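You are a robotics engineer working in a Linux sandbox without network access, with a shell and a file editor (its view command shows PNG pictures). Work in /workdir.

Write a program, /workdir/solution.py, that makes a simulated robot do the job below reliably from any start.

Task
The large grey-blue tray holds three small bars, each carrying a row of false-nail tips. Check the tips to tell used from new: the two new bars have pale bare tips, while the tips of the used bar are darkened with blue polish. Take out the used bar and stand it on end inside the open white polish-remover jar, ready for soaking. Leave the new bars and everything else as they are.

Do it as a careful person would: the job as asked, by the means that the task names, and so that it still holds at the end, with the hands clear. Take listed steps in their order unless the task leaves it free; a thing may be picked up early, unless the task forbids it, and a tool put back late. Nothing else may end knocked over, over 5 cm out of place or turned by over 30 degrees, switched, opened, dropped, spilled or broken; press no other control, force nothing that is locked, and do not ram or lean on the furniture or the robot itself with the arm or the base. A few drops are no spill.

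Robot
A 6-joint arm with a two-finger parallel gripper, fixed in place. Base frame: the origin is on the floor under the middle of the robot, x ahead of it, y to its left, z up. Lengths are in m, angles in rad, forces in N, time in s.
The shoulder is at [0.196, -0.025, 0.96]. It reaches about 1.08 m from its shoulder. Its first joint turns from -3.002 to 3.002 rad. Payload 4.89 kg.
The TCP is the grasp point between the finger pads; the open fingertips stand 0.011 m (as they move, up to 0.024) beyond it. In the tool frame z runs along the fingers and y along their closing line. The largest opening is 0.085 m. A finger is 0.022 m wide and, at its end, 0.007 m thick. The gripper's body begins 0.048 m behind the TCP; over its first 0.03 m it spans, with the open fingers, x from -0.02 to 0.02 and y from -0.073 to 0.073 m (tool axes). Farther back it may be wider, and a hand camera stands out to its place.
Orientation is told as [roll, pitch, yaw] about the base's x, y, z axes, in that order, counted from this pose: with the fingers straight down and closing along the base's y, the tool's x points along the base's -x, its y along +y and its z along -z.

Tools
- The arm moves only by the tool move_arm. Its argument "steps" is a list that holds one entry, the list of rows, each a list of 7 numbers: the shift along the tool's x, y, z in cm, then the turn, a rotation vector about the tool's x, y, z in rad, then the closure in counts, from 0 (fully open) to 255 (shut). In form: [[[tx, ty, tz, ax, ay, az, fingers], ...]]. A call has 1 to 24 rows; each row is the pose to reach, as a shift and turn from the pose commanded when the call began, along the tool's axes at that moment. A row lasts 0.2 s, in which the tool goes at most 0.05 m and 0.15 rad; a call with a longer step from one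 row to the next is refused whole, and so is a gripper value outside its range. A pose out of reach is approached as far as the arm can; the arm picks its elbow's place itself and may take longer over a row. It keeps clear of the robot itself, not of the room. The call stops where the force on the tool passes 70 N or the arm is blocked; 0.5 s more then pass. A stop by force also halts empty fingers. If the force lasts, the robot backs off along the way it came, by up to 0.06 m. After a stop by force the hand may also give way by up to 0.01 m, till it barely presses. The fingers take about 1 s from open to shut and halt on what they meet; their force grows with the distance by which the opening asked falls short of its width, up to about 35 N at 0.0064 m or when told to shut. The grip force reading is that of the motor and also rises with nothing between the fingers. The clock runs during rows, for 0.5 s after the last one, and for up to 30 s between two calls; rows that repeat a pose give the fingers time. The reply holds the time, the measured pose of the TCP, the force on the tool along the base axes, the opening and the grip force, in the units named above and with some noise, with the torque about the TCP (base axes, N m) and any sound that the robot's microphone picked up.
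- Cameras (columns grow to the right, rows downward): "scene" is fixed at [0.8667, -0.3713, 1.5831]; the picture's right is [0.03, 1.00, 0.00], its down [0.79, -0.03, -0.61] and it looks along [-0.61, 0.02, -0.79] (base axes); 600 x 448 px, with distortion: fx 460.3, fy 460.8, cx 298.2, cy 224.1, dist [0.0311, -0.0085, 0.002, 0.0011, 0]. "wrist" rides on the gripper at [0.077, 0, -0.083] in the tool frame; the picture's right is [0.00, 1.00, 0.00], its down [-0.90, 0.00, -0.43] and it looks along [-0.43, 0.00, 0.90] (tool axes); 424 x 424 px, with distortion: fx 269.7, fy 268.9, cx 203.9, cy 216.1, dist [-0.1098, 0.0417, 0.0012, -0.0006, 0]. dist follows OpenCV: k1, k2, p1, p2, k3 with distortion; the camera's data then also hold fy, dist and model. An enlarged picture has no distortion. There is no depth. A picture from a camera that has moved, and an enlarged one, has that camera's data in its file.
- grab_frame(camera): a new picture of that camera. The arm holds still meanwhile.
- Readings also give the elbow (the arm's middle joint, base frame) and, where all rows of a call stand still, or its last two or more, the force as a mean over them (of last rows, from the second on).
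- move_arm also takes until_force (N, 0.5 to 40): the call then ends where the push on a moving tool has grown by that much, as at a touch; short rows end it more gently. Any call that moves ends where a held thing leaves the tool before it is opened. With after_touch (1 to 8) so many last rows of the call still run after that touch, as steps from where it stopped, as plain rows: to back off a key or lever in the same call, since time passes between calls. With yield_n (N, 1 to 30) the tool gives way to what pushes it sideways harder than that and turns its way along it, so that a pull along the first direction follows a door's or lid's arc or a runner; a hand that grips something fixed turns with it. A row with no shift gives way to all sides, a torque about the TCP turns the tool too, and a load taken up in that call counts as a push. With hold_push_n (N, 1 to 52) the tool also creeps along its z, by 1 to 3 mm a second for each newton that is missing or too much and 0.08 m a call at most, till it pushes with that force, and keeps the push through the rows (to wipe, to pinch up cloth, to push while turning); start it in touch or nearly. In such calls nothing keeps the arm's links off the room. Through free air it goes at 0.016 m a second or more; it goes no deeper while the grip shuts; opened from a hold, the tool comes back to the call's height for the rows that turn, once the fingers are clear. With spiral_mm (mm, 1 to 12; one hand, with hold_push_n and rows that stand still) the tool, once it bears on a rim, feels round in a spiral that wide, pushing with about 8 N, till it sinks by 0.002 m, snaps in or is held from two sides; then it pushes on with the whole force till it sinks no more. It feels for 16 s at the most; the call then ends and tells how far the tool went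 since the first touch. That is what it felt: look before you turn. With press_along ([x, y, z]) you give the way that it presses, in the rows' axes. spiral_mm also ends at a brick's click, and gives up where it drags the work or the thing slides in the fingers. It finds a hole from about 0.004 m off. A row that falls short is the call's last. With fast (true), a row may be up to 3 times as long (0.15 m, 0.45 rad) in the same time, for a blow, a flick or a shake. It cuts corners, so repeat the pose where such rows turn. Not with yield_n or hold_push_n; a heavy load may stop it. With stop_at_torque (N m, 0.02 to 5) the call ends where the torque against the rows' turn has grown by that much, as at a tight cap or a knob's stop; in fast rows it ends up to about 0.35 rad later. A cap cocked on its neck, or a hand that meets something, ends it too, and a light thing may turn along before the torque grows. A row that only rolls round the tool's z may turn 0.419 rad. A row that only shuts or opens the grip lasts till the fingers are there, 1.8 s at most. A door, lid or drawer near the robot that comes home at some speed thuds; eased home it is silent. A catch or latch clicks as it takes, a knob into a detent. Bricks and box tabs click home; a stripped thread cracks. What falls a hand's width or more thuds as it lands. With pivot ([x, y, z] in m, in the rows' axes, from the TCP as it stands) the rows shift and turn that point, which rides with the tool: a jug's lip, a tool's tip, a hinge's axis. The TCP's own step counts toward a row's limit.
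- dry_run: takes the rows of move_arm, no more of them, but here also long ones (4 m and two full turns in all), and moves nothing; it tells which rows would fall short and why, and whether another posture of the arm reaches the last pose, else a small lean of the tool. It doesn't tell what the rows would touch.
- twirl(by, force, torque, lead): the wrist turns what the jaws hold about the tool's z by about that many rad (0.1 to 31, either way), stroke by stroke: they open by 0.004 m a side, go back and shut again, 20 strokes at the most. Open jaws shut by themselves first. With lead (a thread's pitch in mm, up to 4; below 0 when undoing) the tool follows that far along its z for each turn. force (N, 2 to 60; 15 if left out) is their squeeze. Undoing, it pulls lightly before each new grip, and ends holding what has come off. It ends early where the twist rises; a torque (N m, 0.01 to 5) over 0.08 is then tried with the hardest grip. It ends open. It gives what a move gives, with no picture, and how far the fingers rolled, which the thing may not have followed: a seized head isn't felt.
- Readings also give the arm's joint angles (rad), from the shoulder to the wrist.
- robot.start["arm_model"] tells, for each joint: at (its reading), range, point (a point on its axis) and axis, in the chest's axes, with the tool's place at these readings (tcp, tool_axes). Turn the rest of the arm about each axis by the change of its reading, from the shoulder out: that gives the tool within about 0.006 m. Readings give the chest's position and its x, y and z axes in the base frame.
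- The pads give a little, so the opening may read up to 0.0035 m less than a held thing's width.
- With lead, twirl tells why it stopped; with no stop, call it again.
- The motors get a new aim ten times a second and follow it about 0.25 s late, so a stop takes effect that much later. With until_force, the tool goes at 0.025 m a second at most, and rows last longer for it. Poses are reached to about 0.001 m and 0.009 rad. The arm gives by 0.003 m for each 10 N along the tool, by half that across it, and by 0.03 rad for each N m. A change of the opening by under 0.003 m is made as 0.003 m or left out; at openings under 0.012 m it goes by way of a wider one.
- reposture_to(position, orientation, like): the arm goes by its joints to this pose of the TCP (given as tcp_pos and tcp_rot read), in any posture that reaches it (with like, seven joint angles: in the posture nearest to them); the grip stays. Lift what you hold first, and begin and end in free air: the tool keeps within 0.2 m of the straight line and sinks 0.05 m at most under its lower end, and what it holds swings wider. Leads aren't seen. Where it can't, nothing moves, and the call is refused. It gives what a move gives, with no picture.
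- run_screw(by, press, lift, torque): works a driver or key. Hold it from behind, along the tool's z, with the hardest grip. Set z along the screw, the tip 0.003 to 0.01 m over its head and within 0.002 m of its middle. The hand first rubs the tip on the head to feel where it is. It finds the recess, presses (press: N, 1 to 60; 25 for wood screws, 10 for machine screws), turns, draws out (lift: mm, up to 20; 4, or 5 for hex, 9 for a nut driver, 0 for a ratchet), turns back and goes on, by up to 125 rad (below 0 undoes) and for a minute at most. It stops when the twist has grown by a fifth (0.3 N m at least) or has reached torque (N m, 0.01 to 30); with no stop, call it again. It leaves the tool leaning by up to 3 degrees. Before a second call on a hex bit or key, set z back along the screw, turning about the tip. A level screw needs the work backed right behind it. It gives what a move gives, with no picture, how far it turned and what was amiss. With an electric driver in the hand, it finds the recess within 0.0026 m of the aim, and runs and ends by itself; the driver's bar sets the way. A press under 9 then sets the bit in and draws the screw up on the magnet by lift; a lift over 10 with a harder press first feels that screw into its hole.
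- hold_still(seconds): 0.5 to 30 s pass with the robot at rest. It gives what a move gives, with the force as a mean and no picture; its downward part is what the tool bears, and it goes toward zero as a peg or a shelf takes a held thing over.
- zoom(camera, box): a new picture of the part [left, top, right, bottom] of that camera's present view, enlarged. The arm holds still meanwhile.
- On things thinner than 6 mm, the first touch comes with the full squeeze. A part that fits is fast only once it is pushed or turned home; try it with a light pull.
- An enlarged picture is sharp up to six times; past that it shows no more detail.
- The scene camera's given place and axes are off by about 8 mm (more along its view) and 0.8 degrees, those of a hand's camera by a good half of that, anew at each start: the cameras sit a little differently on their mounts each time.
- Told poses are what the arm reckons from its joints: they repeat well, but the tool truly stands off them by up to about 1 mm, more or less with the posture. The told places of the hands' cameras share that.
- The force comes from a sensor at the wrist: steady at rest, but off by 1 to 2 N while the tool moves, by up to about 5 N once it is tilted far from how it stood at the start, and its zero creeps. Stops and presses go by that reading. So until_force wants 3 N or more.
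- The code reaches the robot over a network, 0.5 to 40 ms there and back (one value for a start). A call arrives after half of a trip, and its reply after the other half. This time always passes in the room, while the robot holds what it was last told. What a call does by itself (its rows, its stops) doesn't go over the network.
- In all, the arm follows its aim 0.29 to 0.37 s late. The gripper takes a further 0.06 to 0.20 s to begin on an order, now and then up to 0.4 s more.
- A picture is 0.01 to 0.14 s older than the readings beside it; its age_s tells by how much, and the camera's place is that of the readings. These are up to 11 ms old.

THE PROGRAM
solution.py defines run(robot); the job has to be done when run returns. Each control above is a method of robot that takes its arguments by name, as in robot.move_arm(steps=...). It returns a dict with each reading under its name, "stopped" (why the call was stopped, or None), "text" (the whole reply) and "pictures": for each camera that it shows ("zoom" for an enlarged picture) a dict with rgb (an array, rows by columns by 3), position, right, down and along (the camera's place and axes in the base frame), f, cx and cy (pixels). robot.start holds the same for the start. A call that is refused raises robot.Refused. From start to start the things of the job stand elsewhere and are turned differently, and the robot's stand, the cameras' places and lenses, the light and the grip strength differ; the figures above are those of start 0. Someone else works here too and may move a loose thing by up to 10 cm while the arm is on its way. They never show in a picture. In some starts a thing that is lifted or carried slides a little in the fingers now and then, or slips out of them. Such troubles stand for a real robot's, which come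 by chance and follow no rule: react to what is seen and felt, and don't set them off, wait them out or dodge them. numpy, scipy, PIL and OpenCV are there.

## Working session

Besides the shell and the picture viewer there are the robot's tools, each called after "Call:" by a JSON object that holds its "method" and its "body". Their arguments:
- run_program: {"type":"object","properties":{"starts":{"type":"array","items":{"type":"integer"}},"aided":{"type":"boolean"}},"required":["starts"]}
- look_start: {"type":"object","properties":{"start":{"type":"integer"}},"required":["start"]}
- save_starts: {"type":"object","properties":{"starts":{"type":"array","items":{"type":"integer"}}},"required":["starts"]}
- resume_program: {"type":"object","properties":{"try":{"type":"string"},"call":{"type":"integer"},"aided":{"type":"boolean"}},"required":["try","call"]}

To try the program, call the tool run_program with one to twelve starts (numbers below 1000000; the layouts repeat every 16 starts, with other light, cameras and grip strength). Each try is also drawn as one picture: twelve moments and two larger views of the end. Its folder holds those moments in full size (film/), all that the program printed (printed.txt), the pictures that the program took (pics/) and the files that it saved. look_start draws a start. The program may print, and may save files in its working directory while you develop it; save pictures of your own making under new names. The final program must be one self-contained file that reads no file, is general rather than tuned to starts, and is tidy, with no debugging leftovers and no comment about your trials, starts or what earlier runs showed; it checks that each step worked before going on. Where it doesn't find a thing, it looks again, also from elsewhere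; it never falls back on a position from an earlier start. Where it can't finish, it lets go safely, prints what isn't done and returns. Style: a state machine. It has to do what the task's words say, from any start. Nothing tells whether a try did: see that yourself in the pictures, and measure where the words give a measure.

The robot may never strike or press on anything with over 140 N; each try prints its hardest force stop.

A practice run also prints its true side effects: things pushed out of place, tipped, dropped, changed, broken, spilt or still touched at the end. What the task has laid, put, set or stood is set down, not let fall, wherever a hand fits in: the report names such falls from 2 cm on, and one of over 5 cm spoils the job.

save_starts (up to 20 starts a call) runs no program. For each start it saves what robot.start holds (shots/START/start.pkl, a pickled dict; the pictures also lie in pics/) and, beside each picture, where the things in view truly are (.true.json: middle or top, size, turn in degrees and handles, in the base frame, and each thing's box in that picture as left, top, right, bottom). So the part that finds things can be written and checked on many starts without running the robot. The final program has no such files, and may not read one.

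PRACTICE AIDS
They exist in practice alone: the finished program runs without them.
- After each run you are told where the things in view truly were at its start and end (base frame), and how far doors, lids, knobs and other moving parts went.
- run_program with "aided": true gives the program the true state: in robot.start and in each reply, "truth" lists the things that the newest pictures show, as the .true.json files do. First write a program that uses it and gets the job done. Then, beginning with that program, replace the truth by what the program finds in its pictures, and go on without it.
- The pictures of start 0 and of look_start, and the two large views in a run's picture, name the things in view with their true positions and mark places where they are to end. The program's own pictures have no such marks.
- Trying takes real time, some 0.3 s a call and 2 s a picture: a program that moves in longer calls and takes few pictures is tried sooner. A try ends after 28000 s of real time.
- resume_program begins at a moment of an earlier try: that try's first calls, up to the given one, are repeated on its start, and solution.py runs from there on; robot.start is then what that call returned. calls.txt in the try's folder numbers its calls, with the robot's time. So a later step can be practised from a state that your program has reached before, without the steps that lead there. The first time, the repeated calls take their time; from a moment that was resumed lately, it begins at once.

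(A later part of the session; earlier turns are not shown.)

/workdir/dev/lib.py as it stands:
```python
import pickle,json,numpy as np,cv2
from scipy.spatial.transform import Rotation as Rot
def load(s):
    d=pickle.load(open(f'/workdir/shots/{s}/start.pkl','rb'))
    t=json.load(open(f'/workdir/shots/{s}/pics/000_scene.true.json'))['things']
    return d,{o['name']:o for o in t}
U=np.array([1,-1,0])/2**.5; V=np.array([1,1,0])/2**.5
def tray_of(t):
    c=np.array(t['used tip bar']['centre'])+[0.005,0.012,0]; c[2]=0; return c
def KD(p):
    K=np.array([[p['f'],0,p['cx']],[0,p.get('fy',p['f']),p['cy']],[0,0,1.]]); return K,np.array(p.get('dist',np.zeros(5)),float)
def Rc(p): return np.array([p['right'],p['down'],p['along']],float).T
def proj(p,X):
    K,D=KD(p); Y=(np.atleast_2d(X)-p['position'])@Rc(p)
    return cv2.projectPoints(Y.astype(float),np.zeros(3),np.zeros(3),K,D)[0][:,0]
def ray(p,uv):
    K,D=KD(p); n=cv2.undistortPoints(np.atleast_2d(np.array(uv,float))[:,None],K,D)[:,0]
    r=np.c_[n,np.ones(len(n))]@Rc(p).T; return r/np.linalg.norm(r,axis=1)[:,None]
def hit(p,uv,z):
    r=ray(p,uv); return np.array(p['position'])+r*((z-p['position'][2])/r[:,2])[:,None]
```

```bash
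cd /workdir/dev; python3 -c "
from lib import *
ims=[]
for s in [4,7,11,15]:
    d,t=load(s); c=tray_of(t); p=d['pictures']['scene']
    im=cv2.resize(p['rgb'][...,::-1],None,fx=1.6,fy=1.6,interpolation=cv2.INTER_CUBIC)
    def line(a,b,col):
        P=np.linspace(a,b,20); X=c+P[:,:1]*U+P[:,1:2]*V+P[:,2:]*np.array([0,0,1]); q=proj(p,X)*1.6
        cv2.polylines(im,[q.astype(np.int32)],False,col,1)
    for v,col in [(-0.15,(0,0,255)),(-0.2,(0,255,0)),(-0.25,(255,0,0))]:
        line([-0.3,v,0],[0.2,v,0],col); line([-0.3,v,0.842],[0.3,v,0.842],col)
    for a,b in [((-.165,-.1225),(.165,-.1225)),((.165,-.1225),(.165,.1225)),((.165,.1225),(-.165,.1225)),((-.165,.1225),(-.165,-.1225))]:
        line([*a,.882],[*b,.882],(255,255,0))
    ims.append(im)
cv2.imwrite('/tmp/a.png',np.vstack([np.hstack(ims[:2]),np.hstack(ims[2:])]))
"
```

```text
(no output)
```

View /tmp/a.png

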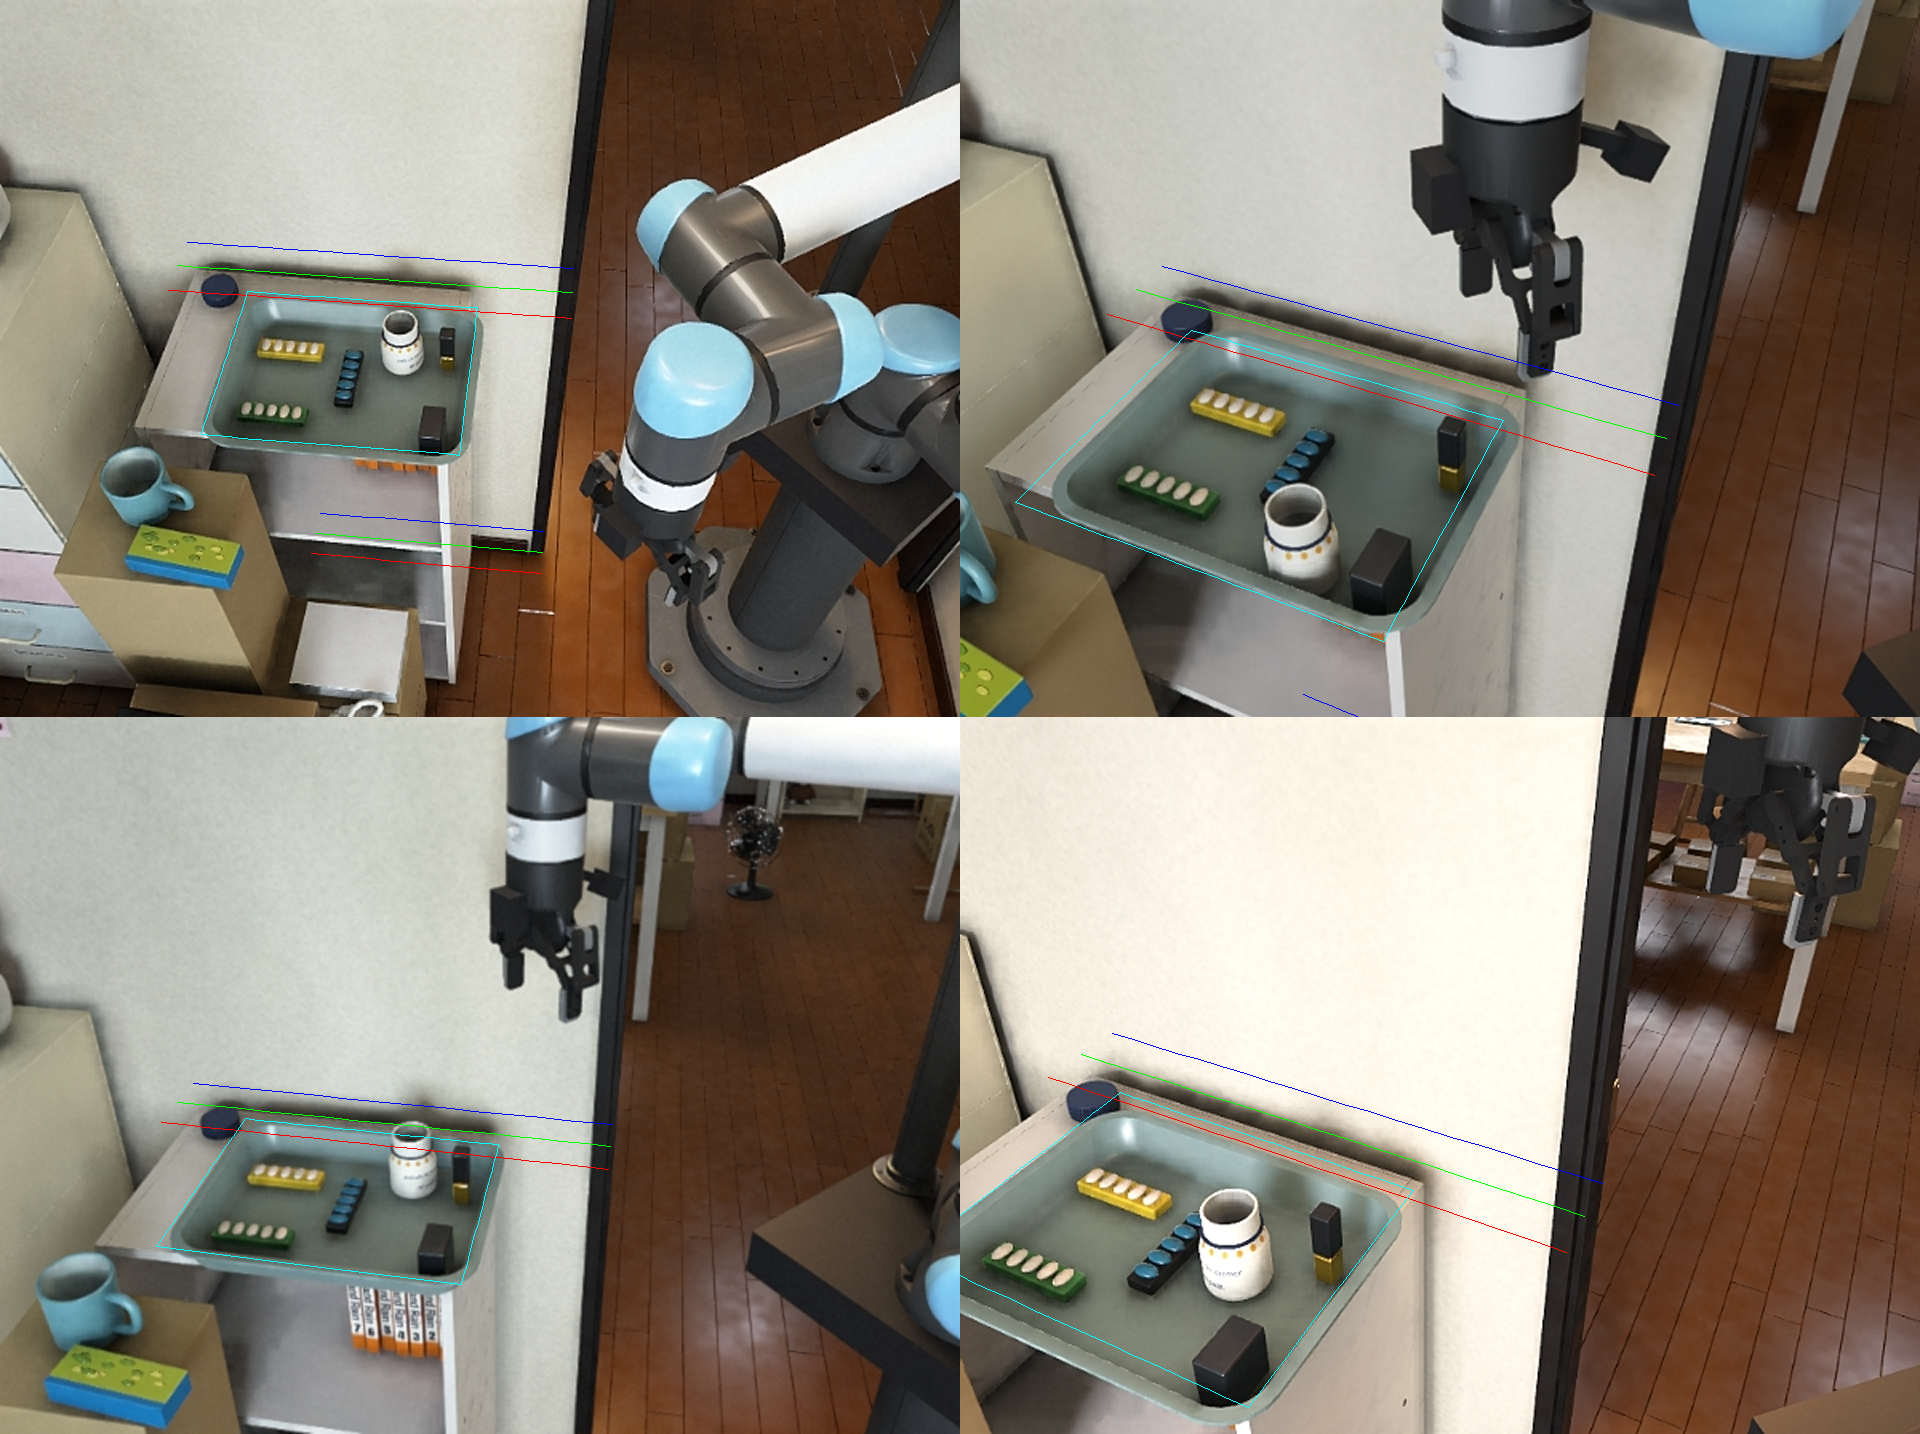

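```bash
cd /workdir; cat > dev/motion.py <<'E'
import numpy as np, pickle
from scipy.spatial.transform import Rotation as Rot
R0=np.diag([-1.,1,-1])
UP=np.array([0,0,1.])
class Arm:
    def __init__(s,robot):
        s.r=robot; s.grip=0; s.take(robot.start)
    def take(s,o):
        s.o=o
        if 'tcp_pos' in o:
            s.p=np.array(o['tcp_pos'],float); s.R=Rot.from_euler('xyz',o['tcp_rot']).as_matrix()@R0
        return o
    def go(s,p,R=None,step=0.04,turn=0.12,grip=None,hold=1,**kw):
        R=s.R if R is None else R
        if grip is not None: s.grip=grip
        while True:
            d=s.R.T@(p-s.p); w=Rot.from_matrix(s.R.T@R).as_rotvec()
            n=max(1,int(np.ceil(max(np.linalg.norm(d)/step,np.linalg.norm(w)/turn))))
            m=min(n,24-hold)
            rows=[[*(d*100*k/n),*(w*k/n),s.grip] for k in range(1,m+1)]
            rows+=[rows[-1]]*hold
            o=s.take(s.r.move_arm(steps=[[[float(x) for x in r] for r in rows]],**kw))
            if o['stopped']: print('stopped',o['stopped']); return o
            if m==n: return o
def frame(z,x):
    z=z/np.linalg.norm(z); x=x-z*(x@z); x=x/np.linalg.norm(x); return np.c_[x,np.cross(z,x),z]
U=np.array([1,-1,0])/2**.5; V=np.array([1,1,0])/2**.5
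def truth(o,name):
    t=o['truth']
    if isinstance(t,dict): t=t.get('things',t)
    for x in t:
        if x['name']==name: return x
E
cat dev/motion.py > solution.py; cat >> solution.py <<'E'
def run(robot):
    a=Arm(robot); log=[]
    print(robot.start['truth'])
    c=np.array(truth(robot.start,'used tip bar')['centre'])+[0.005,0.012,0]; c[2]=0
    P=lambda u,v,z: c+u*U+v*V+z*UP
    def shot(tag,cam='wrist',box=None):
        o=robot.grab_frame(camera=cam) if box is None else robot.zoom(camera=cam,box=box)
        log.append((tag,o,a.o)); return o
    def around(cam,pts):
        import cv2
        p=robot.start['pictures']['scene'] if cam=='scene' else log[-1][1]['pictures']['wrist']
        Y=(np.array(pts)-p['position'])@np.array([p['right'],p['down'],p['along']]).T
        q=Y[:,:2]/Y[:,2:]*p['f']+[p['cx'],p['cy']]
        return [int(q[:,0].min()),int(q[:,1].min()),int(q[:,0].max()),int(q[:,1].max())]
    q=a.p-c
    if q@V<-0.08:
        a.go(P(min(q@U,-0.43),q@V,a.p[2])); a.go(P(min(q@U,-0.43),0.0,a.p[2]))
    o=a.go(P(0,0.0,1.06),frame(-UP,-V)); print(o['text'],o.keys())
    o=shot('a'); print(o['text'],o.keys())
    o=shot('az',box=[100,60,310,270]); print(o['text'],{k:(v if k!='rgb' else v.shape) for k,v in o['pictures']['zoom'].items()})
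    shot('s','scene')
    shot('sz','scene',around('scene',[a.p+[x,y,z] for x in(-.08,.08) for y in (-.08,.08) for z in (-.03,.15)]))
    shot('sz2','scene',around('scene',[P(u,v,z) for u in(-.08,.02) for v in (-.06,.06) for z in (.85,.93)]))
    a.go(P(0,0.0,1.06),frame(-UP,-U),grip=150); shot('b'); shot('bz',box=[100,60,310,270])
    shot('sz','scene',around('scene',[a.p+[x,y,z] for x in(-.08,.08) for y in (-.08,.08) for z in (-.03,.15)]))
    a.go(P(0,0.0,1.06),frame(-UP,V),grip=175); shot('c'); shot('cz',box=[100,60,310,270])
    shot('sz','scene',around('scene',[a.p+[x,y,z] for x in(-.08,.08) for y in (-.08,.08) for z in (-.03,.15)]))
    print(a.o['text'])
    a.go(P(0,0.0,0.96),frame(-UP,V),grip=150); shot('d'); shot('dz',box=[100,60,310,270])
    print(a.o['text'])
    pickle.dump(log,open('log.pkl','wb'))
E
```

```text
(no output)
```

Call:
{"method": "run_program", "body": {"starts": [15], "aided": true}}

```text
start 15: the program crashed; ended at 7 s after 7 calls; force stops 0; side effects: none; picture: runs/002_start15/film.png
truly, at the start (base frame, m): used tip bar middle [0.573, -0.488, 0.855], turned 45.0 degrees; remover jar top [0.524, -0.445, 0.85], turned 123.0 degrees; lipstick cap middle [0.451, -0.423, 0.898], turned -45.0 degrees; lipstick middle [0.451, -0.423, 0.879], turned -45.0 degrees
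truly, at the end (base frame, m): used tip bar middle [0.573, -0.488, 0.855], turned 45.0 degrees; remover jar top [0.524, -0.445, 0.85], turned 123.0 degrees; nail remover jar middle [0.524, -0.445, 0.886], turned 123.0 degrees; plastic tray middle [0.578, -0.476, 0.862], turned -45.0 degrees; lipstick cap middle [0.451, -0.423, 0.898], turned -45.0 degrees; bare tip bar middle [0.608, -0.58, 0.855], turned -45.0 degrees; bare tip bar middle [0.686, -0.502, 0.855], turned -45.0 degrees; lipstick middle [0.451, -0.423, 0.879], turned -45.0 degrees; powder case middle [0.545, -0.335, 0.871], turned -45.0 degrees; lid middle [0.63, -0.742, 0.852], turned -45.0 degrees; plastic mug middle [0.863, -0.497, 0.848], turned 125.0 degrees; face mask box middle [0.873, -0.406, 0.824], turned -51.0 degrees
 tip bar', 'centre': [0.573, -0.488, 0.855], 'size': [0.092, 0.026, 0.018], 'yaw': 45.0, 'tilt': 0, 'foot_top_z': [0.846, 0.864]}, {'name': 'remover jar', 'top': [0.524, -0.445, 0.85], 'size': [0.038, 0.038], 'yaw': 123.0}, {'name': 'lipstick cap', 'centre': [0.451, -0.423, 0.898], 'size': [0.02, 0.02, 0.044], 'yaw': -45.0, 'tilt': 0, 'foot_top_z': [0.876, 0.92]}, {'name': 'lipstick', 'centre': [0.451, -0.423, 0.879], 'size': [0.019, 0.019, 0.066], 'yaw': -45.0, 'tilt': 0, 'foot_top_z': [0.846, 0.912]}]
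t: 6.5
tcp_pos: [0.5781, -0.4766, 1.0593]
tcp_rot: [0.0, -0.005, 0.78]
contact_force: [-0.3, 0.4, 0.1]
torque: [-0.05, -0.04, 0.0]
width: 0.0851
finger_force: 0.1
joint angles: [-0.937, 0.49, 0.0, 1.166, 1.655, 1.566, -1.717]
elbow: [0.1839, -0.1569, 1.335]
joints allow a turn about the tool's z of: [4.712, -1.222]
chest position: [0.0, -0.0001, 0.9601]
chest axes: [[1.0, 0.0, 0.0], [0.0, 1.0, 0.0], [0.0, 0.0, 1.0]] dict_keys(['stopped', 'text', 't', 'tcp_pos', 'tcp_rot', 'contact_force', 'torque', 'width', 'finger_force', 'joint angles', 'elbow', "joints allow a turn about the tool's z of", 'chest position', 'chest axes', 'truth', 'pictures'])
taken dict_keys(['stopped', 'text', 'taken', 'truth', 'pictures'])
1.92 times; it has an f, cx and cy of its own {'position': array([ 0.5223, -0.5311,  1.1433]), 'right': array([-7.034e-01,  7.108e-01,  6.000e-04]), 'down': array([0.6405, 0.6337, 0.4339]), 'along': array([ 0.3081,  0.3056, -0.901 ]), 'f': 517.9, 'cx': 209.3, 'cy': 317.3, 'age_s': 0.026, 'rgb': (424, 424, 3)}
Traceback (most recent call last):
  File "solution.py", line 54, in run
    shot('sz','scene',around('scene',[a.p+[x,y,z] for x in(-.08,.08) for y in (-.08,.08) for z in (-.03,.15)]))
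    ~~~~^^^^^^^^^^^^^^^^^^^^^^^^^^^^^^^^^^^^^^^^^^^^^^^^^^^^^^^^^^^^^^^^^^^^^^^^^^^^^^^^^^^^^^^^^^^^^^^^^^^^^^^
  File "solution.py", line 39, in shot
    o=robot.grab_frame(camera=cam) if box is None else robot.zoom(camera=cam,box=box)
                                                       ~~~~~~~~~~^^^^^^^^^^^^^^^^^^^^
Refused: -7 is not a number from 0 to 600
```

```bash
cd /workdir; sed -i 's/return \[int(q\[:,0\].min()),int(q\[:,1\].min()),int(q\[:,0\].max()),int(q\[:,1\].max())\]/q=np.clip(q,0,[600,448]); return [int(q[:,0].min()),int(q[:,1].min()),int(q[:,0].max()),int(q[:,1].max())]/' solution.py; ls runs/*
```

```text
calls.txt
film
film.png
pics
printed.txt
solution.py
```

Call:
{"method": "run_program", "body": {"starts": [11], "aided": true}}

```text
start 11: the program ran to its end; ended at 12 s after 17 calls; force stops 0; side effects: none; picture: runs/003_start11/film.png
truly, at the start (base frame, m): used tip bar middle [0.573, -0.488, 0.855], turned 45.0 degrees; remover jar top [0.485, -0.48, 0.85], turned -175.0 degrees; lipstick cap middle [0.451, -0.423, 0.898], turned -45.0 degrees; lipstick middle [0.451, -0.423, 0.879], turned -45.0 degrees; nail remover jar middle [0.485, -0.48, 0.886], turned -175.0 degrees; powder case middle [0.545, -0.335, 0.871], turned -45.0 degrees; plastic tray middle [0.578, -0.476, 0.862], turned -45.0 degrees; bare tip bar middle [0.608, -0.58, 0.855], turned -45.0 degrees; bare tip bar middle [0.686, -0.502, 0.855], turned -45.0 degrees
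truly, at the end (base frame, m): used tip bar middle [0.573, -0.488, 0.855], turned 45.0 degrees; remover jar top [0.485, -0.48, 0.85], turned -175.0 degrees; plastic tray middle [0.578, -0.476, 0.862], turned -45.0 degrees; nail remover jar middle [0.485, -0.48, 0.886], turned -175.0 degrees; lipstick cap middle [0.451, -0.423, 0.898], turned -45.0 degrees; bare tip bar middle [0.608, -0.58, 0.855], turned -45.0 degrees; bare tip bar middle [0.686, -0.502, 0.855], turned -45.0 degrees; lipstick middle [0.451, -0.423, 0.879], turned -45.0 degrees; powder case middle [0.545, -0.335, 0.871], turned -45.0 degrees; lid middle [0.63, -0.742, 0.852], turned -45.0 degrees; comic book middle [0.509, -0.544, 0.662], turned 135.0 degrees; comic book middle [0.521, -0.561, 0.662], turned 135.0 degrees; plastic mug middle [0.863, -0.497, 0.848], turned 125.0 degrees; comic book middle [0.49, -0.534, 0.662], turned 135.0 degrees; comic book middle [0.479, -0.516, 0.662], turned 135.0 degrees; comic book middle [0.464, -0.502, 0.662], turned 135.0 degrees
175.0, 'tilt': 0, 'foot_top_z': [0.846, 0.926]}, {'name': 'powder case', 'centre': [0.545, -0.335, 0.871], 'size': [0.03, 0.05, 0.05], 'yaw': -45.0, 'tilt': 0, 'foot_top_z': [0.846, 0.896]}, {'name': 'plastic tray', 'centre': [0.578, -0.476, 0.862], 'size': [0.33, 0.245, 0.04], 'yaw': -45.0, 'tilt': 0, 'foot_top_z': [0.842, 0.882]}, {'name': 'bare tip bar', 'centre': [0.608, -0.58, 0.855], 'size': [0.092, 0.026, 0.018], 'yaw': -45.0, 'tilt': 0, 'foot_top_z': [0.846, 0.864]}, {'name': 'bare tip bar', 'centre': [0.686, -0.502, 0.855], 'size': [0.092, 0.026, 0.018], 'yaw': -45.0, 'tilt': 0, 'foot_top_z': [0.846, 0.864]}]
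t: 2.3
tcp_pos: [0.5781, -0.4759, 1.0603]
tcp_rot: [0.002, -0.002, 0.787]
contact_force: [-1.0, 0.4, 0.0]
torque: [-0.06, -0.14, 0.01]
width: 0.0853
finger_force: 0.0
joint angles: [-0.935, 0.49, 0.0, 1.162, 1.651, 1.571, -1.723]
elbow: [0.185, -0.1569, 1.3349]
joints allow a turn about the tool's z of: [4.712, -1.222]
chest position: [0.0001, -0.0, 0.9599]
chest axes: [[1.0, 0.0, 0.0], [0.0, 1.0, 0.0], [0.0, 0.0, 1.0]] dict_keys(['stopped', 'text', 't', 'tcp_pos', 'tcp_rot', 'contact_force', 'torque', 'width', 'finger_force', 'joint angles', 'elbow', "joints allow a turn about the tool's z of", 'chest position', 'chest axes', 'truth', 'pictures'])
taken dict_keys(['stopped', 'text', 'taken', 'truth', 'pictures'])
1.92 times; it has an f, cx and cy of its own {'position': array([ 0.5231, -0.5308,  1.1445]), 'right': array([-0.7093,  0.7049,  0.003 ]), 'down': array([0.637 , 0.6392, 0.4307]), 'along': array([ 0.3017,  0.3074, -0.9025]), 'f': 517.9, 'cx': 209.3, 'cy': 317.3, 'age_s': 0.016, 'rgb': (424, 424, 3)}
t: 10.0
tcp_pos: [0.578, -0.4762, 1.06]
tcp_rot: [0.002, 0.005, -2.359]
contact_force: [-0.2, -0.1, -0.5]
torque: [0.02, 0.0, 0.0]
width: 0.0273
finger_force: 0.0
joint angles: [-0.937, 0.489, 0.0, 1.168, 1.658, 1.566, 1.422]
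elbow: [0.1839, -0.1569, 1.3352]
joints allow a turn about the tool's z of: [1.571, -4.363]
chest position: [0.0001, -0.0, 0.9599]
chest axes: [[1.0, 0.0, 0.0], [0.0, 1.0, 0.0], [0.0, 0.0, 1.0]]
t: 11.6
tcp_pos: [0.5777, -0.4763, 0.9599]
tcp_rot: [0.004, -0.003, -2.36]
contact_force: [-0.7, 0.6, -1.1]
torque: [-0.07, -0.09, 0.01]
width: 0.0353
finger_force: 0.1
joint angles: [-0.934, 0.538, 0.0, 1.354, 1.895, 1.574, 1.424]
elbow: [0.1949, -0.1708, 1.3249]
joints allow a turn about the tool's z of: [1.571, -4.363]
chest position: [0.0001, -0.0, 0.9599]
chest axes: [[1.0, 0.0, 0.0], [0.0, 1.0, 0.0], [0.0, 0.0, 1.0]]
```

```bash
cd /workdir; ls runs/003_start11 runs/003_start11/pics; cat runs/003_start11/calls.txt | cut -c1-150; cat > dev/mont.py <<'E'
import sys,cv2,numpy as np
def mont(files,out,n=4,size=None):
    ims=[cv2.imread(f) if isinstance(f,str) else f for f in files]
    if size: ims=[cv2.resize(i,None,fx=size/max(i.shape[:2]),fy=size/max(i.shape[:2]),interpolation=cv2.INTER_AREA if size<max(i.shape[:2]) else cv2.INTER_CUBIC) for i in ims]
    h=max(i.shape[0] for i in ims); w=max(i.shape[1] for i in ims)
    M=np.zeros((h*((len(ims)+n-1)//n),w*n,3),np.uint8)
    for k,i in enumerate(ims): M[(k//n)*h:(k//n)*h+i.shape[0],(k%n)*w:(k%n)*w+i.shape[1]]=i
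    cv2.imwrite(out,M)
if __name__=='__main__': mont(sys.argv[4:],sys.argv[1],int(sys.argv[2]),int(sys.argv[3]) or None)
E
python3 dev/mont.py /tmp/a.png 4 480 $(ls runs/003_start11/pics/*.png | grep -v 000_)
```

```text
runs/003_start11:
calls.txt
film
film.png
log.pkl
pics
printed.txt
solution.py

runs/003_start11/pics:
000_scene.json
000_scene.png
000_wrist.json
000_wrist.png
002_wrist.json
002_wrist.png
003_zoom.json
003_zoom.png
004_scene.json
004_scene.png
005_zoom.json
005_zoom.png
006_zoom.json
006_zoom.png
008_wrist.json
008_wrist.png
009_zoom.json
009_zoom.png
010_zoom.json
010_zoom.png
013_wrist.json
013_wrist.png
014_zoom.json
014_zoom.png
015_zoom.json
015_zoom.png
017_wrist.json
017_wrist.png
018_zoom.json
018_zoom.png
1 2.3 s move_arm
2 2.3 s grab_frame
3 2.4 s zoom
4 2.4 s grab_frame
5 2.4 s zoom
6 2.5 s zoom
7 6.2 s move_arm
8 6.2 s grab_frame
9 6.2 s zoom
10 6.3 s zoom
11 10.0 s move_arm
12 10.0 s grab_frame
13 10.0 s zoom
14 10.1 s zoom
15 11.6 s move_arm
16 11.6 s grab_frame
17 11.6 s zoom
```

View /tmp/a.png

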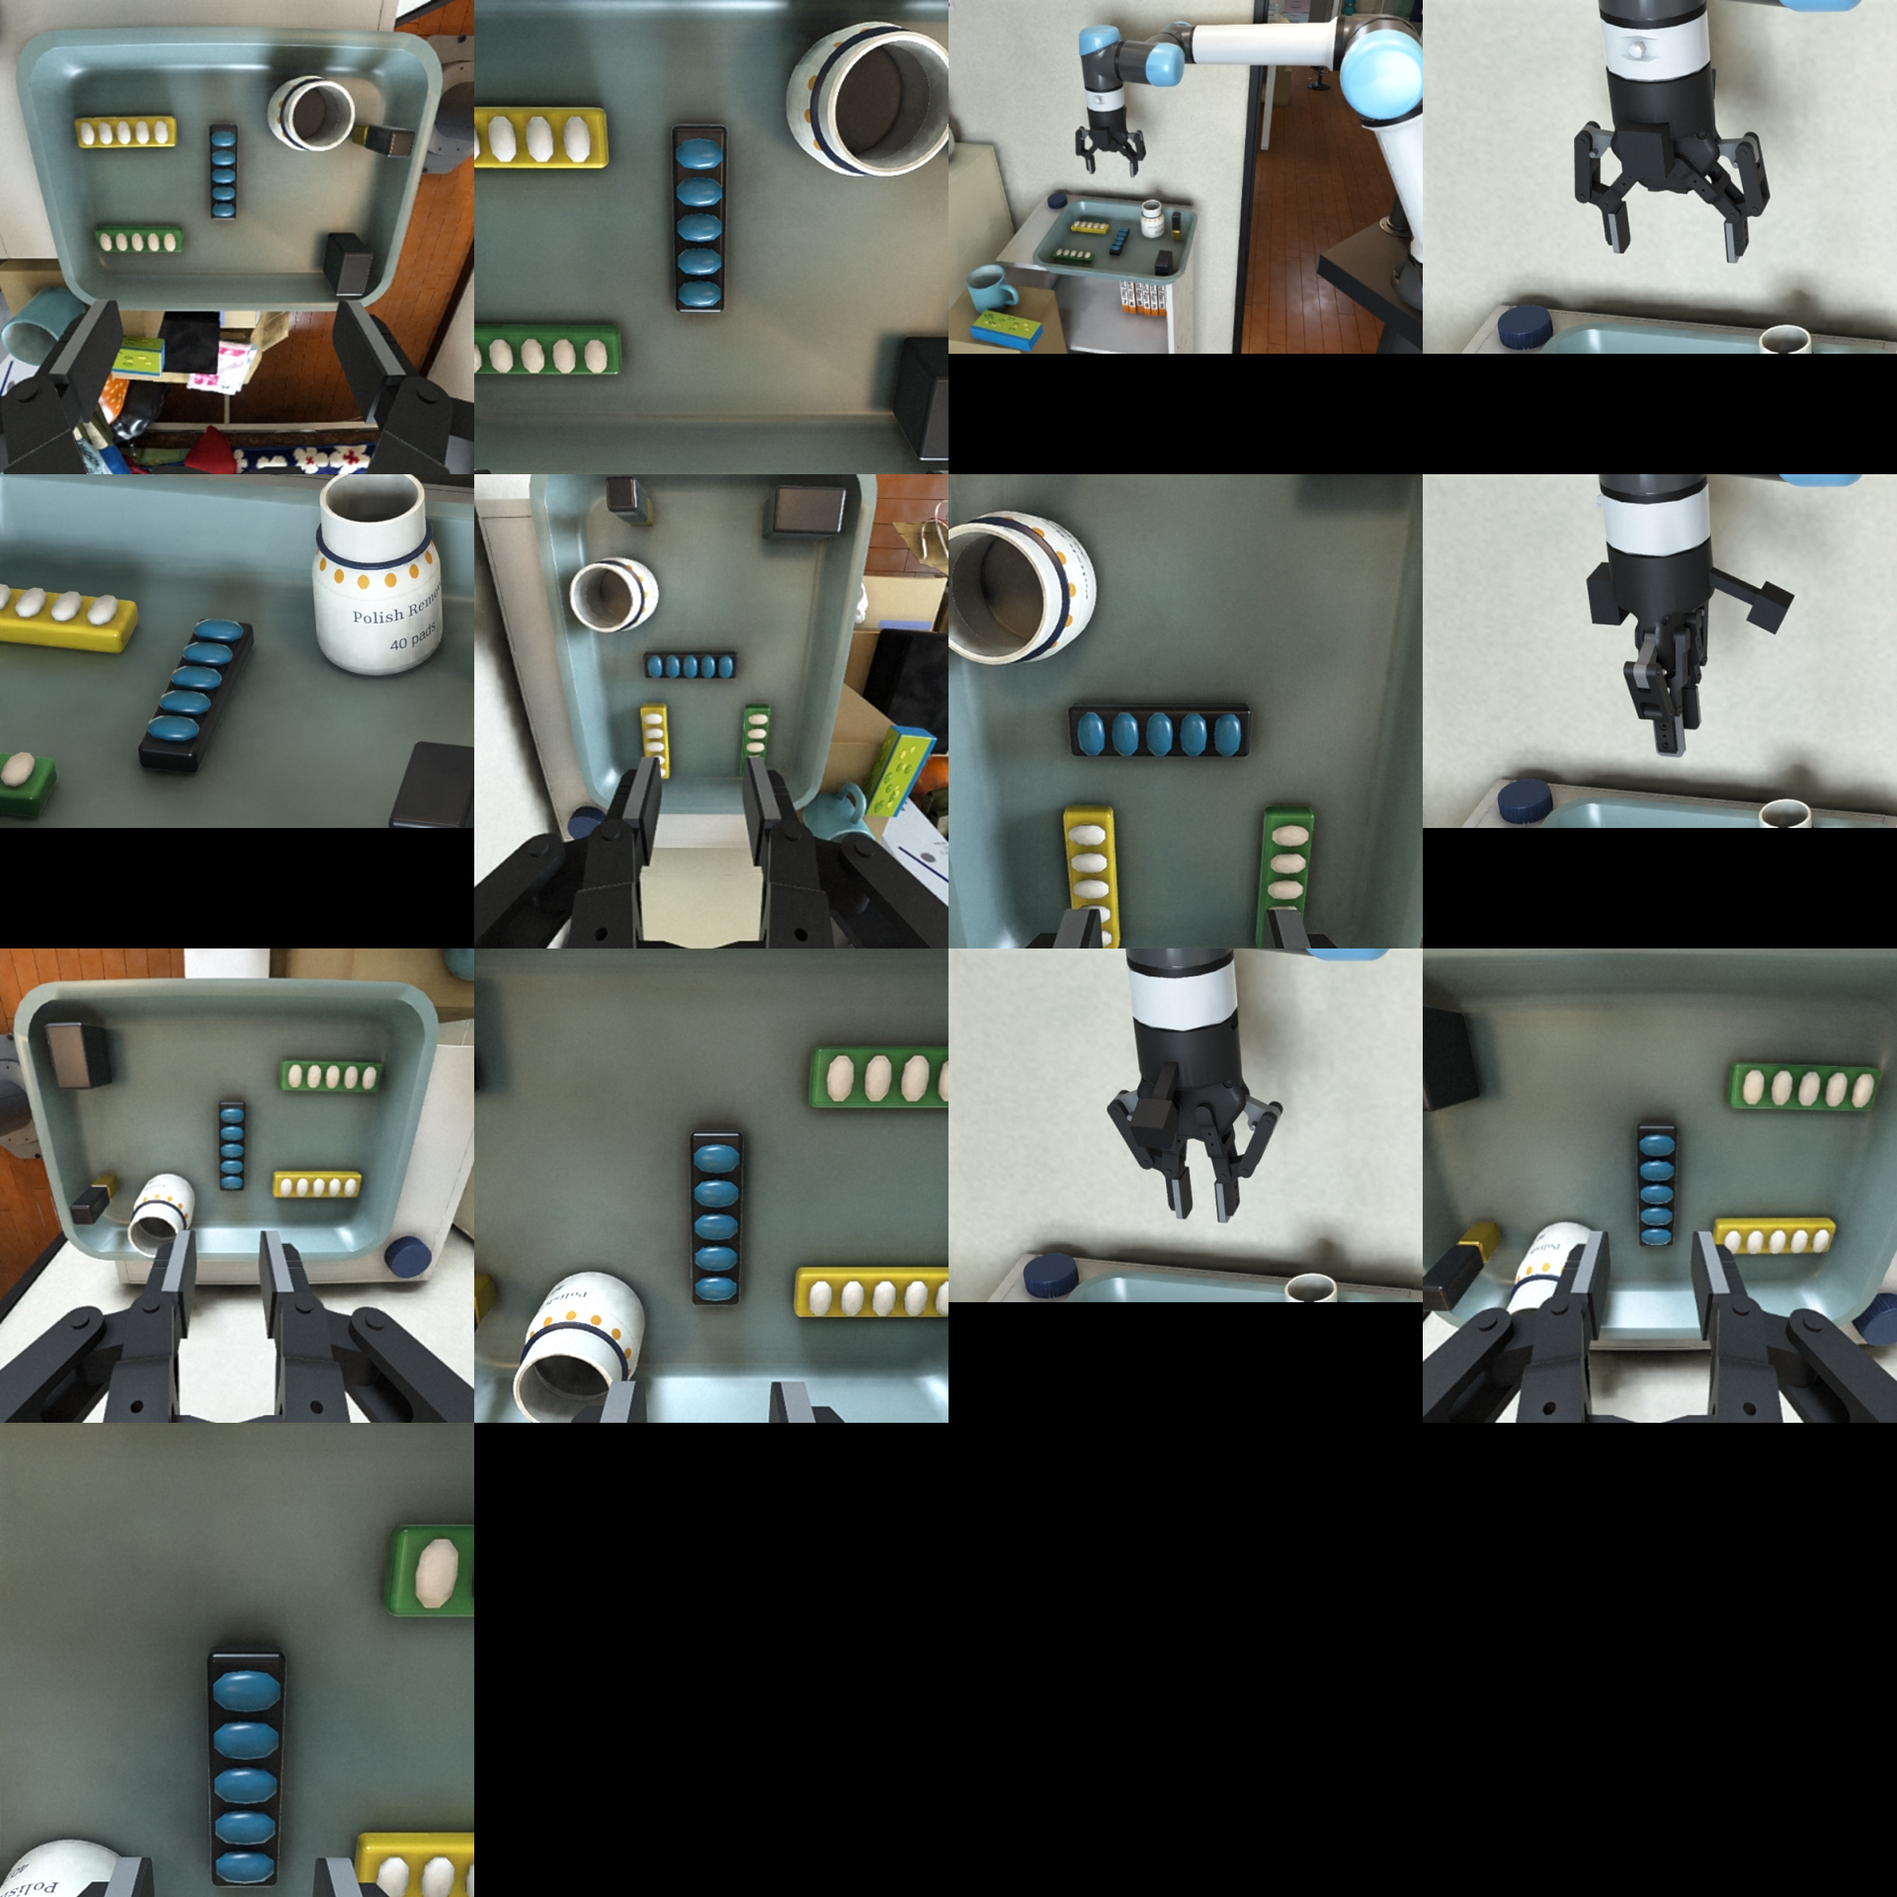

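```bash
cd /workdir/dev; python3 -c "
from lib import *
log=pickle.load(open('../runs/003_start11/log.pkl','rb'))
R0=np.diag([-1.,1,-1])
out=[]
for k in [3,7,10]:
    tag,o,a=log[k]; p=o['pictures']['zoom']
    P=np.array(a['tcp_pos']); R=Rot.from_euler('xyz',a['tcp_rot']).as_matrix()@R0
    S=2.2
    im=cv2.resize(p['rgb'][...,::-1],None,fx=S,fy=S,interpolation=cv2.INTER_CUBIC)
    im=(255*(im/255.)**0.6).astype(np.uint8)
    ax=0 if k==7 else 1
    for z in np.arange(-0.2,0.03,0.02):
        for x in np.arange(-0.1,0.101,0.02):
            X=np.zeros(3);X[ax]=x;X[2]=z
            q=(proj(p,P+R@X)[0]+.5)*S
            cv2.circle(im,tuple(q.astype(int)),4 if abs(x)+abs(z)<1e-6 else 2,(0,0,255),-1)
    out.append(im[:,330:1000])
cv2.imwrite('/tmp/a.png',np.hstack(out))
"
```

```text
(no output)
```

View /tmp/a.png

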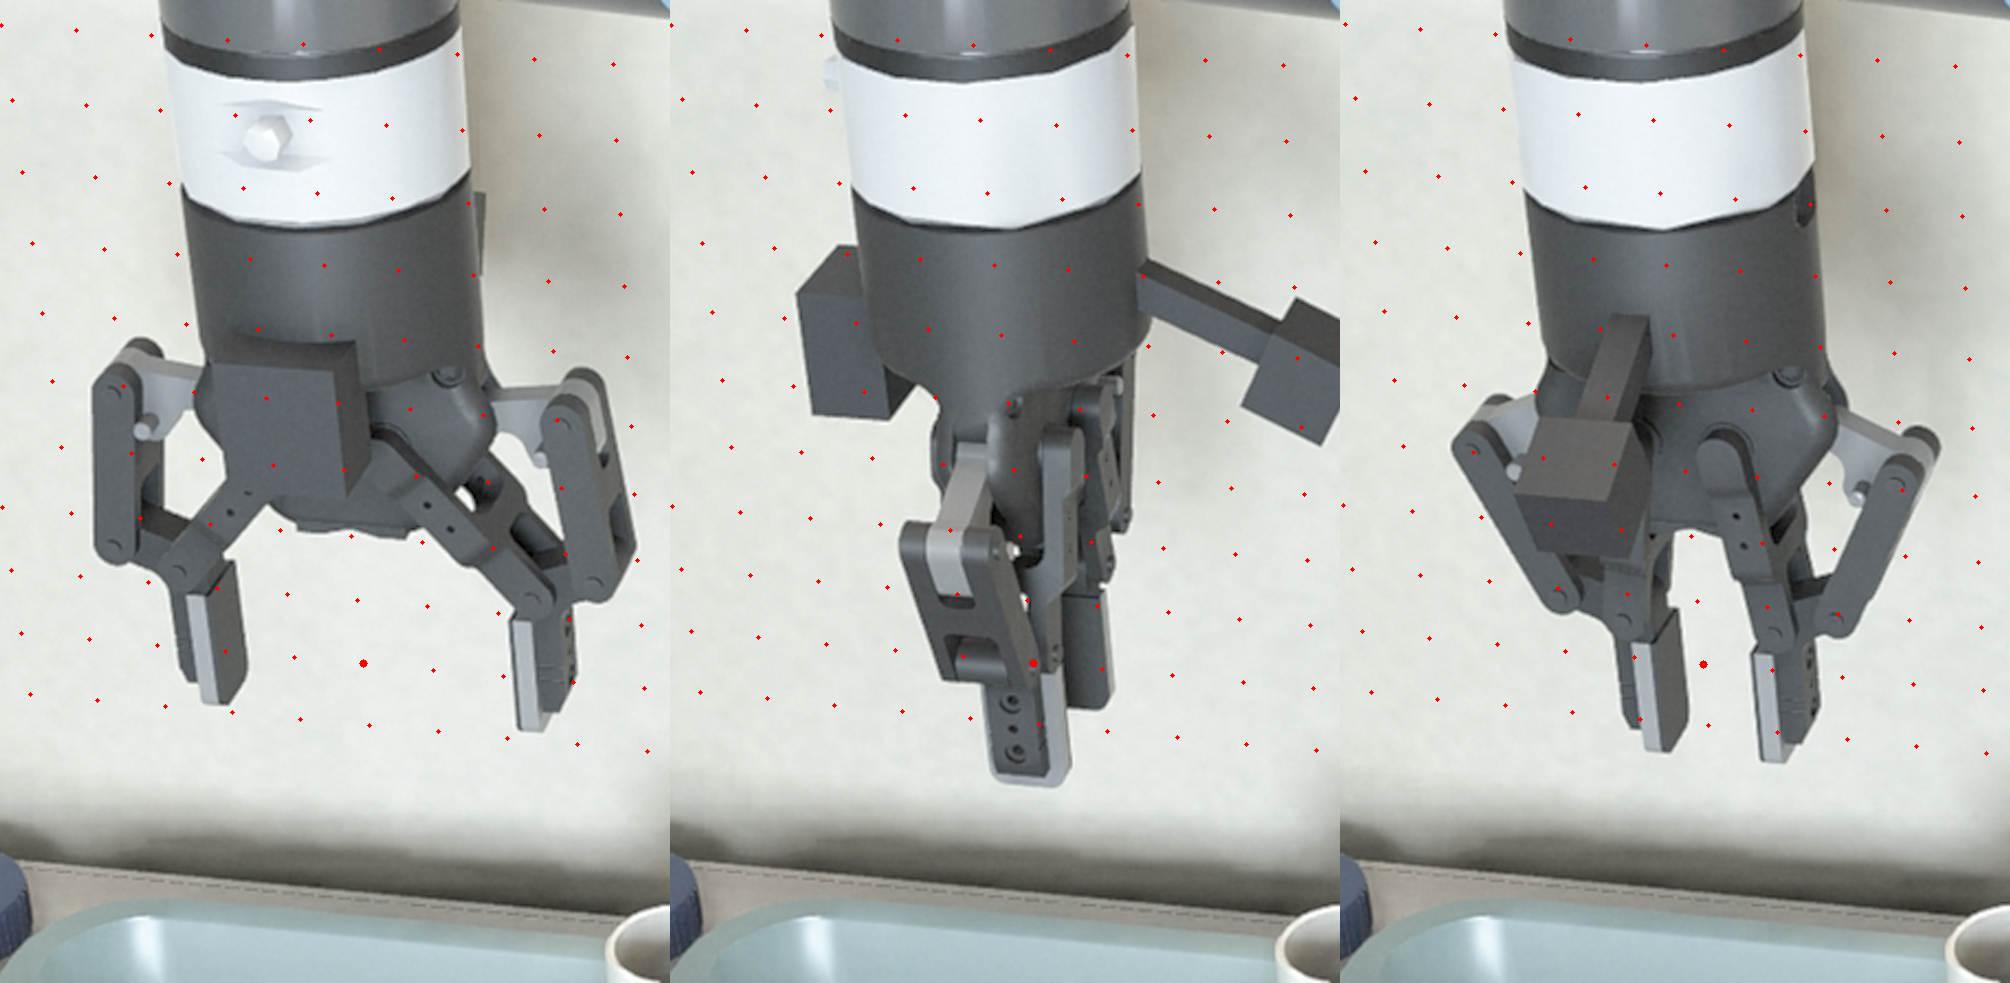

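```bash
cd /workdir; cat dev/motion.py > solution.py; cat >> solution.py <<'E'
def run(robot):
    a=Arm(robot); log=[]
    c=np.array(truth(robot.start,'used tip bar')['centre'])+[0.005,0.012,0]; c[2]=0
    P=lambda u,v,z: c+u*U+v*V+z*UP
    def shot(tag,cam='wrist',box=None):
        o=robot.grab_frame(camera=cam) if box is None else robot.zoom(camera=cam,box=box)
        log.append((tag,o,a.o)); return o
    def around(cam,pts):
        p=robot.start['pictures']['scene'] if cam=='scene' else dict(position=a.p+a.R@[0.077,0,-0.083],right=a.R@[0,1,0],down=a.R@[-.9,0,-.43],along=a.R@[-.43,0,.9],f=265,cx=204,cy=216)
        Y=(np.array(pts)-p['position'])@np.array([p['right'],p['down'],p['along']]).T
        q=Y[:,:2]/Y[:,2:]*p['f']+[p['cx'],p['cy']]
        q=np.clip(q,0,[600,448] if cam=='scene' else [424,424]); return [int(q[:,0].min()),int(q[:,1].min()),int(q[:,0].max()),int(q[:,1].max())]
    bar=np.array(truth(robot.start,'used tip bar')['centre']); jar=np.array(truth(robot.start,'remover jar')['top'])
    def both(tag):
        shot(tag)
        shot(tag+'bar','wrist',around('wrist',[bar+u*U+v*V for u in(-.03,.03) for v in (-.055,.055)]))
        shot(tag+'jar','wrist',around('wrist',[jar+[x,y,z] for x in(-.03,.03) for y in (-.03,.03) for z in (0,.08)]))
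    def tl(t,d): return -UP*np.cos(t)-d*np.sin(t)
    a.go(P(0,0.06,1.06),frame(-UP,-V),hold=3); both('a')
    a.go(P(-0.02,0.05,1.0),frame(tl(0.6,V),-V),hold=3); both('b')
    a.go(P(-0.03,0.04,1.04),frame(tl(0.3,-U),-U),hold=3); both('c')
    a.go(P(-0.02,0.04,1.04),frame(-UP,V),hold=3); both('d')
    a.go(P(-0.02,0.04,1.02),frame(tl(0.95,V),V),hold=3,grip=255); both('e')
    a.go(P(0.0,-0.13,1.02))
    o=a.go(P(0.0,-0.22,1.02),step=0.004,until_force=3); print(o['text'])
    for k in range(3):
        pts=[a.p+a.R@[x,0,0.024] for x in (-.011,.011)]
        print('tip v',[(q-c)@V for q in pts],a.o['contact_force'])
        a.go(a.p+0.001*V,hold=3)
    a.go(P(0.0,-0.0,1.02))
    pickle.dump(log,open('log.pkl','wb'))
E
```

```text
(no output)
```

Call:
{"method": "run_program", "body": {"starts": [4], "aided": true}}

```text
start 4: the program ran to its end; ended at 30 s after 26 calls; force stops 0; side effects: none; picture: runs/004_start4/film.png
truly, at the start (base frame, m): used tip bar middle [0.573, -0.488, 0.855], turned 45.0 degrees; remover jar top [0.494, -0.471, 0.85], turned -171.0 degrees; powder case middle [0.544, -0.335, 0.871], turned -45.0 degrees
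truly, at the end (base frame, m): used tip bar middle [0.573, -0.488, 0.855], turned 45.0 degrees; remover jar top [0.494, -0.471, 0.85], turned -171.0 degrees; nail remover jar middle [0.494, -0.471, 0.886], turned -171.0 degrees; plastic tray middle [0.578, -0.476, 0.862], turned -45.0 degrees; lipstick cap middle [0.451, -0.423, 0.898], turned -45.0 degrees; bare tip bar middle [0.608, -0.58, 0.855], turned -45.0 degrees; bare tip bar middle [0.686, -0.502, 0.855], turned -45.0 degrees; lipstick middle [0.451, -0.423, 0.879], turned -45.0 degrees; powder case middle [0.544, -0.335, 0.871], turned -45.0 degrees; lid middle [0.629, -0.742, 0.852], turned -45.0 degrees; plastic mug middle [0.863, -0.497, 0.848], turned 125.0 degrees; face mask box middle [0.873, -0.407, 0.824], turned -51.0 degrees; comic book middle [0.509, -0.544, 0.662], turned 135.0 degrees; comic book middle [0.521, -0.561, 0.662], turned 135.0 degrees; comic book middle [0.489, -0.535, 0.662], turned 135.0 degrees; comic book middle [0.479, -0.516, 0.662], turned 135.0 degrees
stopped stopped in row 17: the force on the tool changed by as much as was asked; the commanded pose now lies on the row's line, as far along as the tool got
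t: 23.8
tcp_pos: [0.4463, -0.6079, 1.02]
tcp_rot: [0.009, -0.95, -2.365]
contact_force: [-1.1, 2.8, 3.5]
torque: [0.07, -0.39, 0.26]
width: 0.0
finger_force: 20.3
joint angles: [-0.92, 0.597, 0.0, 1.421, 2.206, 2.508, 1.346]
elbow: [0.2099, -0.1859, 1.311]
joints allow a turn about the tool's z of: [1.571, -4.363]
chest position: [-0.0, -0.0001, 0.96]
chest axes: [[1.0, 0.0, 0.0], [0.0, 1.0, 0.0], [0.0, 0.0, 1.0]]
stopped in row 17: the force on the tool changed by as much as was asked; the commanded pose now lies on the row's line, as far along as the tool got
tip v [np.float64(-0.21231394006389143), np.float64(-0.1995174082140782)] [-1.1, 2.8, 3.5]
tip v [np.float64(-0.21111185853587436), np.float64(-0.19831532668606106)] [-2.1, 2.1, 3.6]
tip v [np.float64(-0.21019261972033174), np.float64(-0.19739608787051852)] [-2.3, 1.8, 3.5]
```

```bash
cd /workdir; python3 dev/mont.py /tmp/a.png 3 424 $(ls runs/004_start4/pics/*.png | grep -v 000_)
```

```text
(no output)
```

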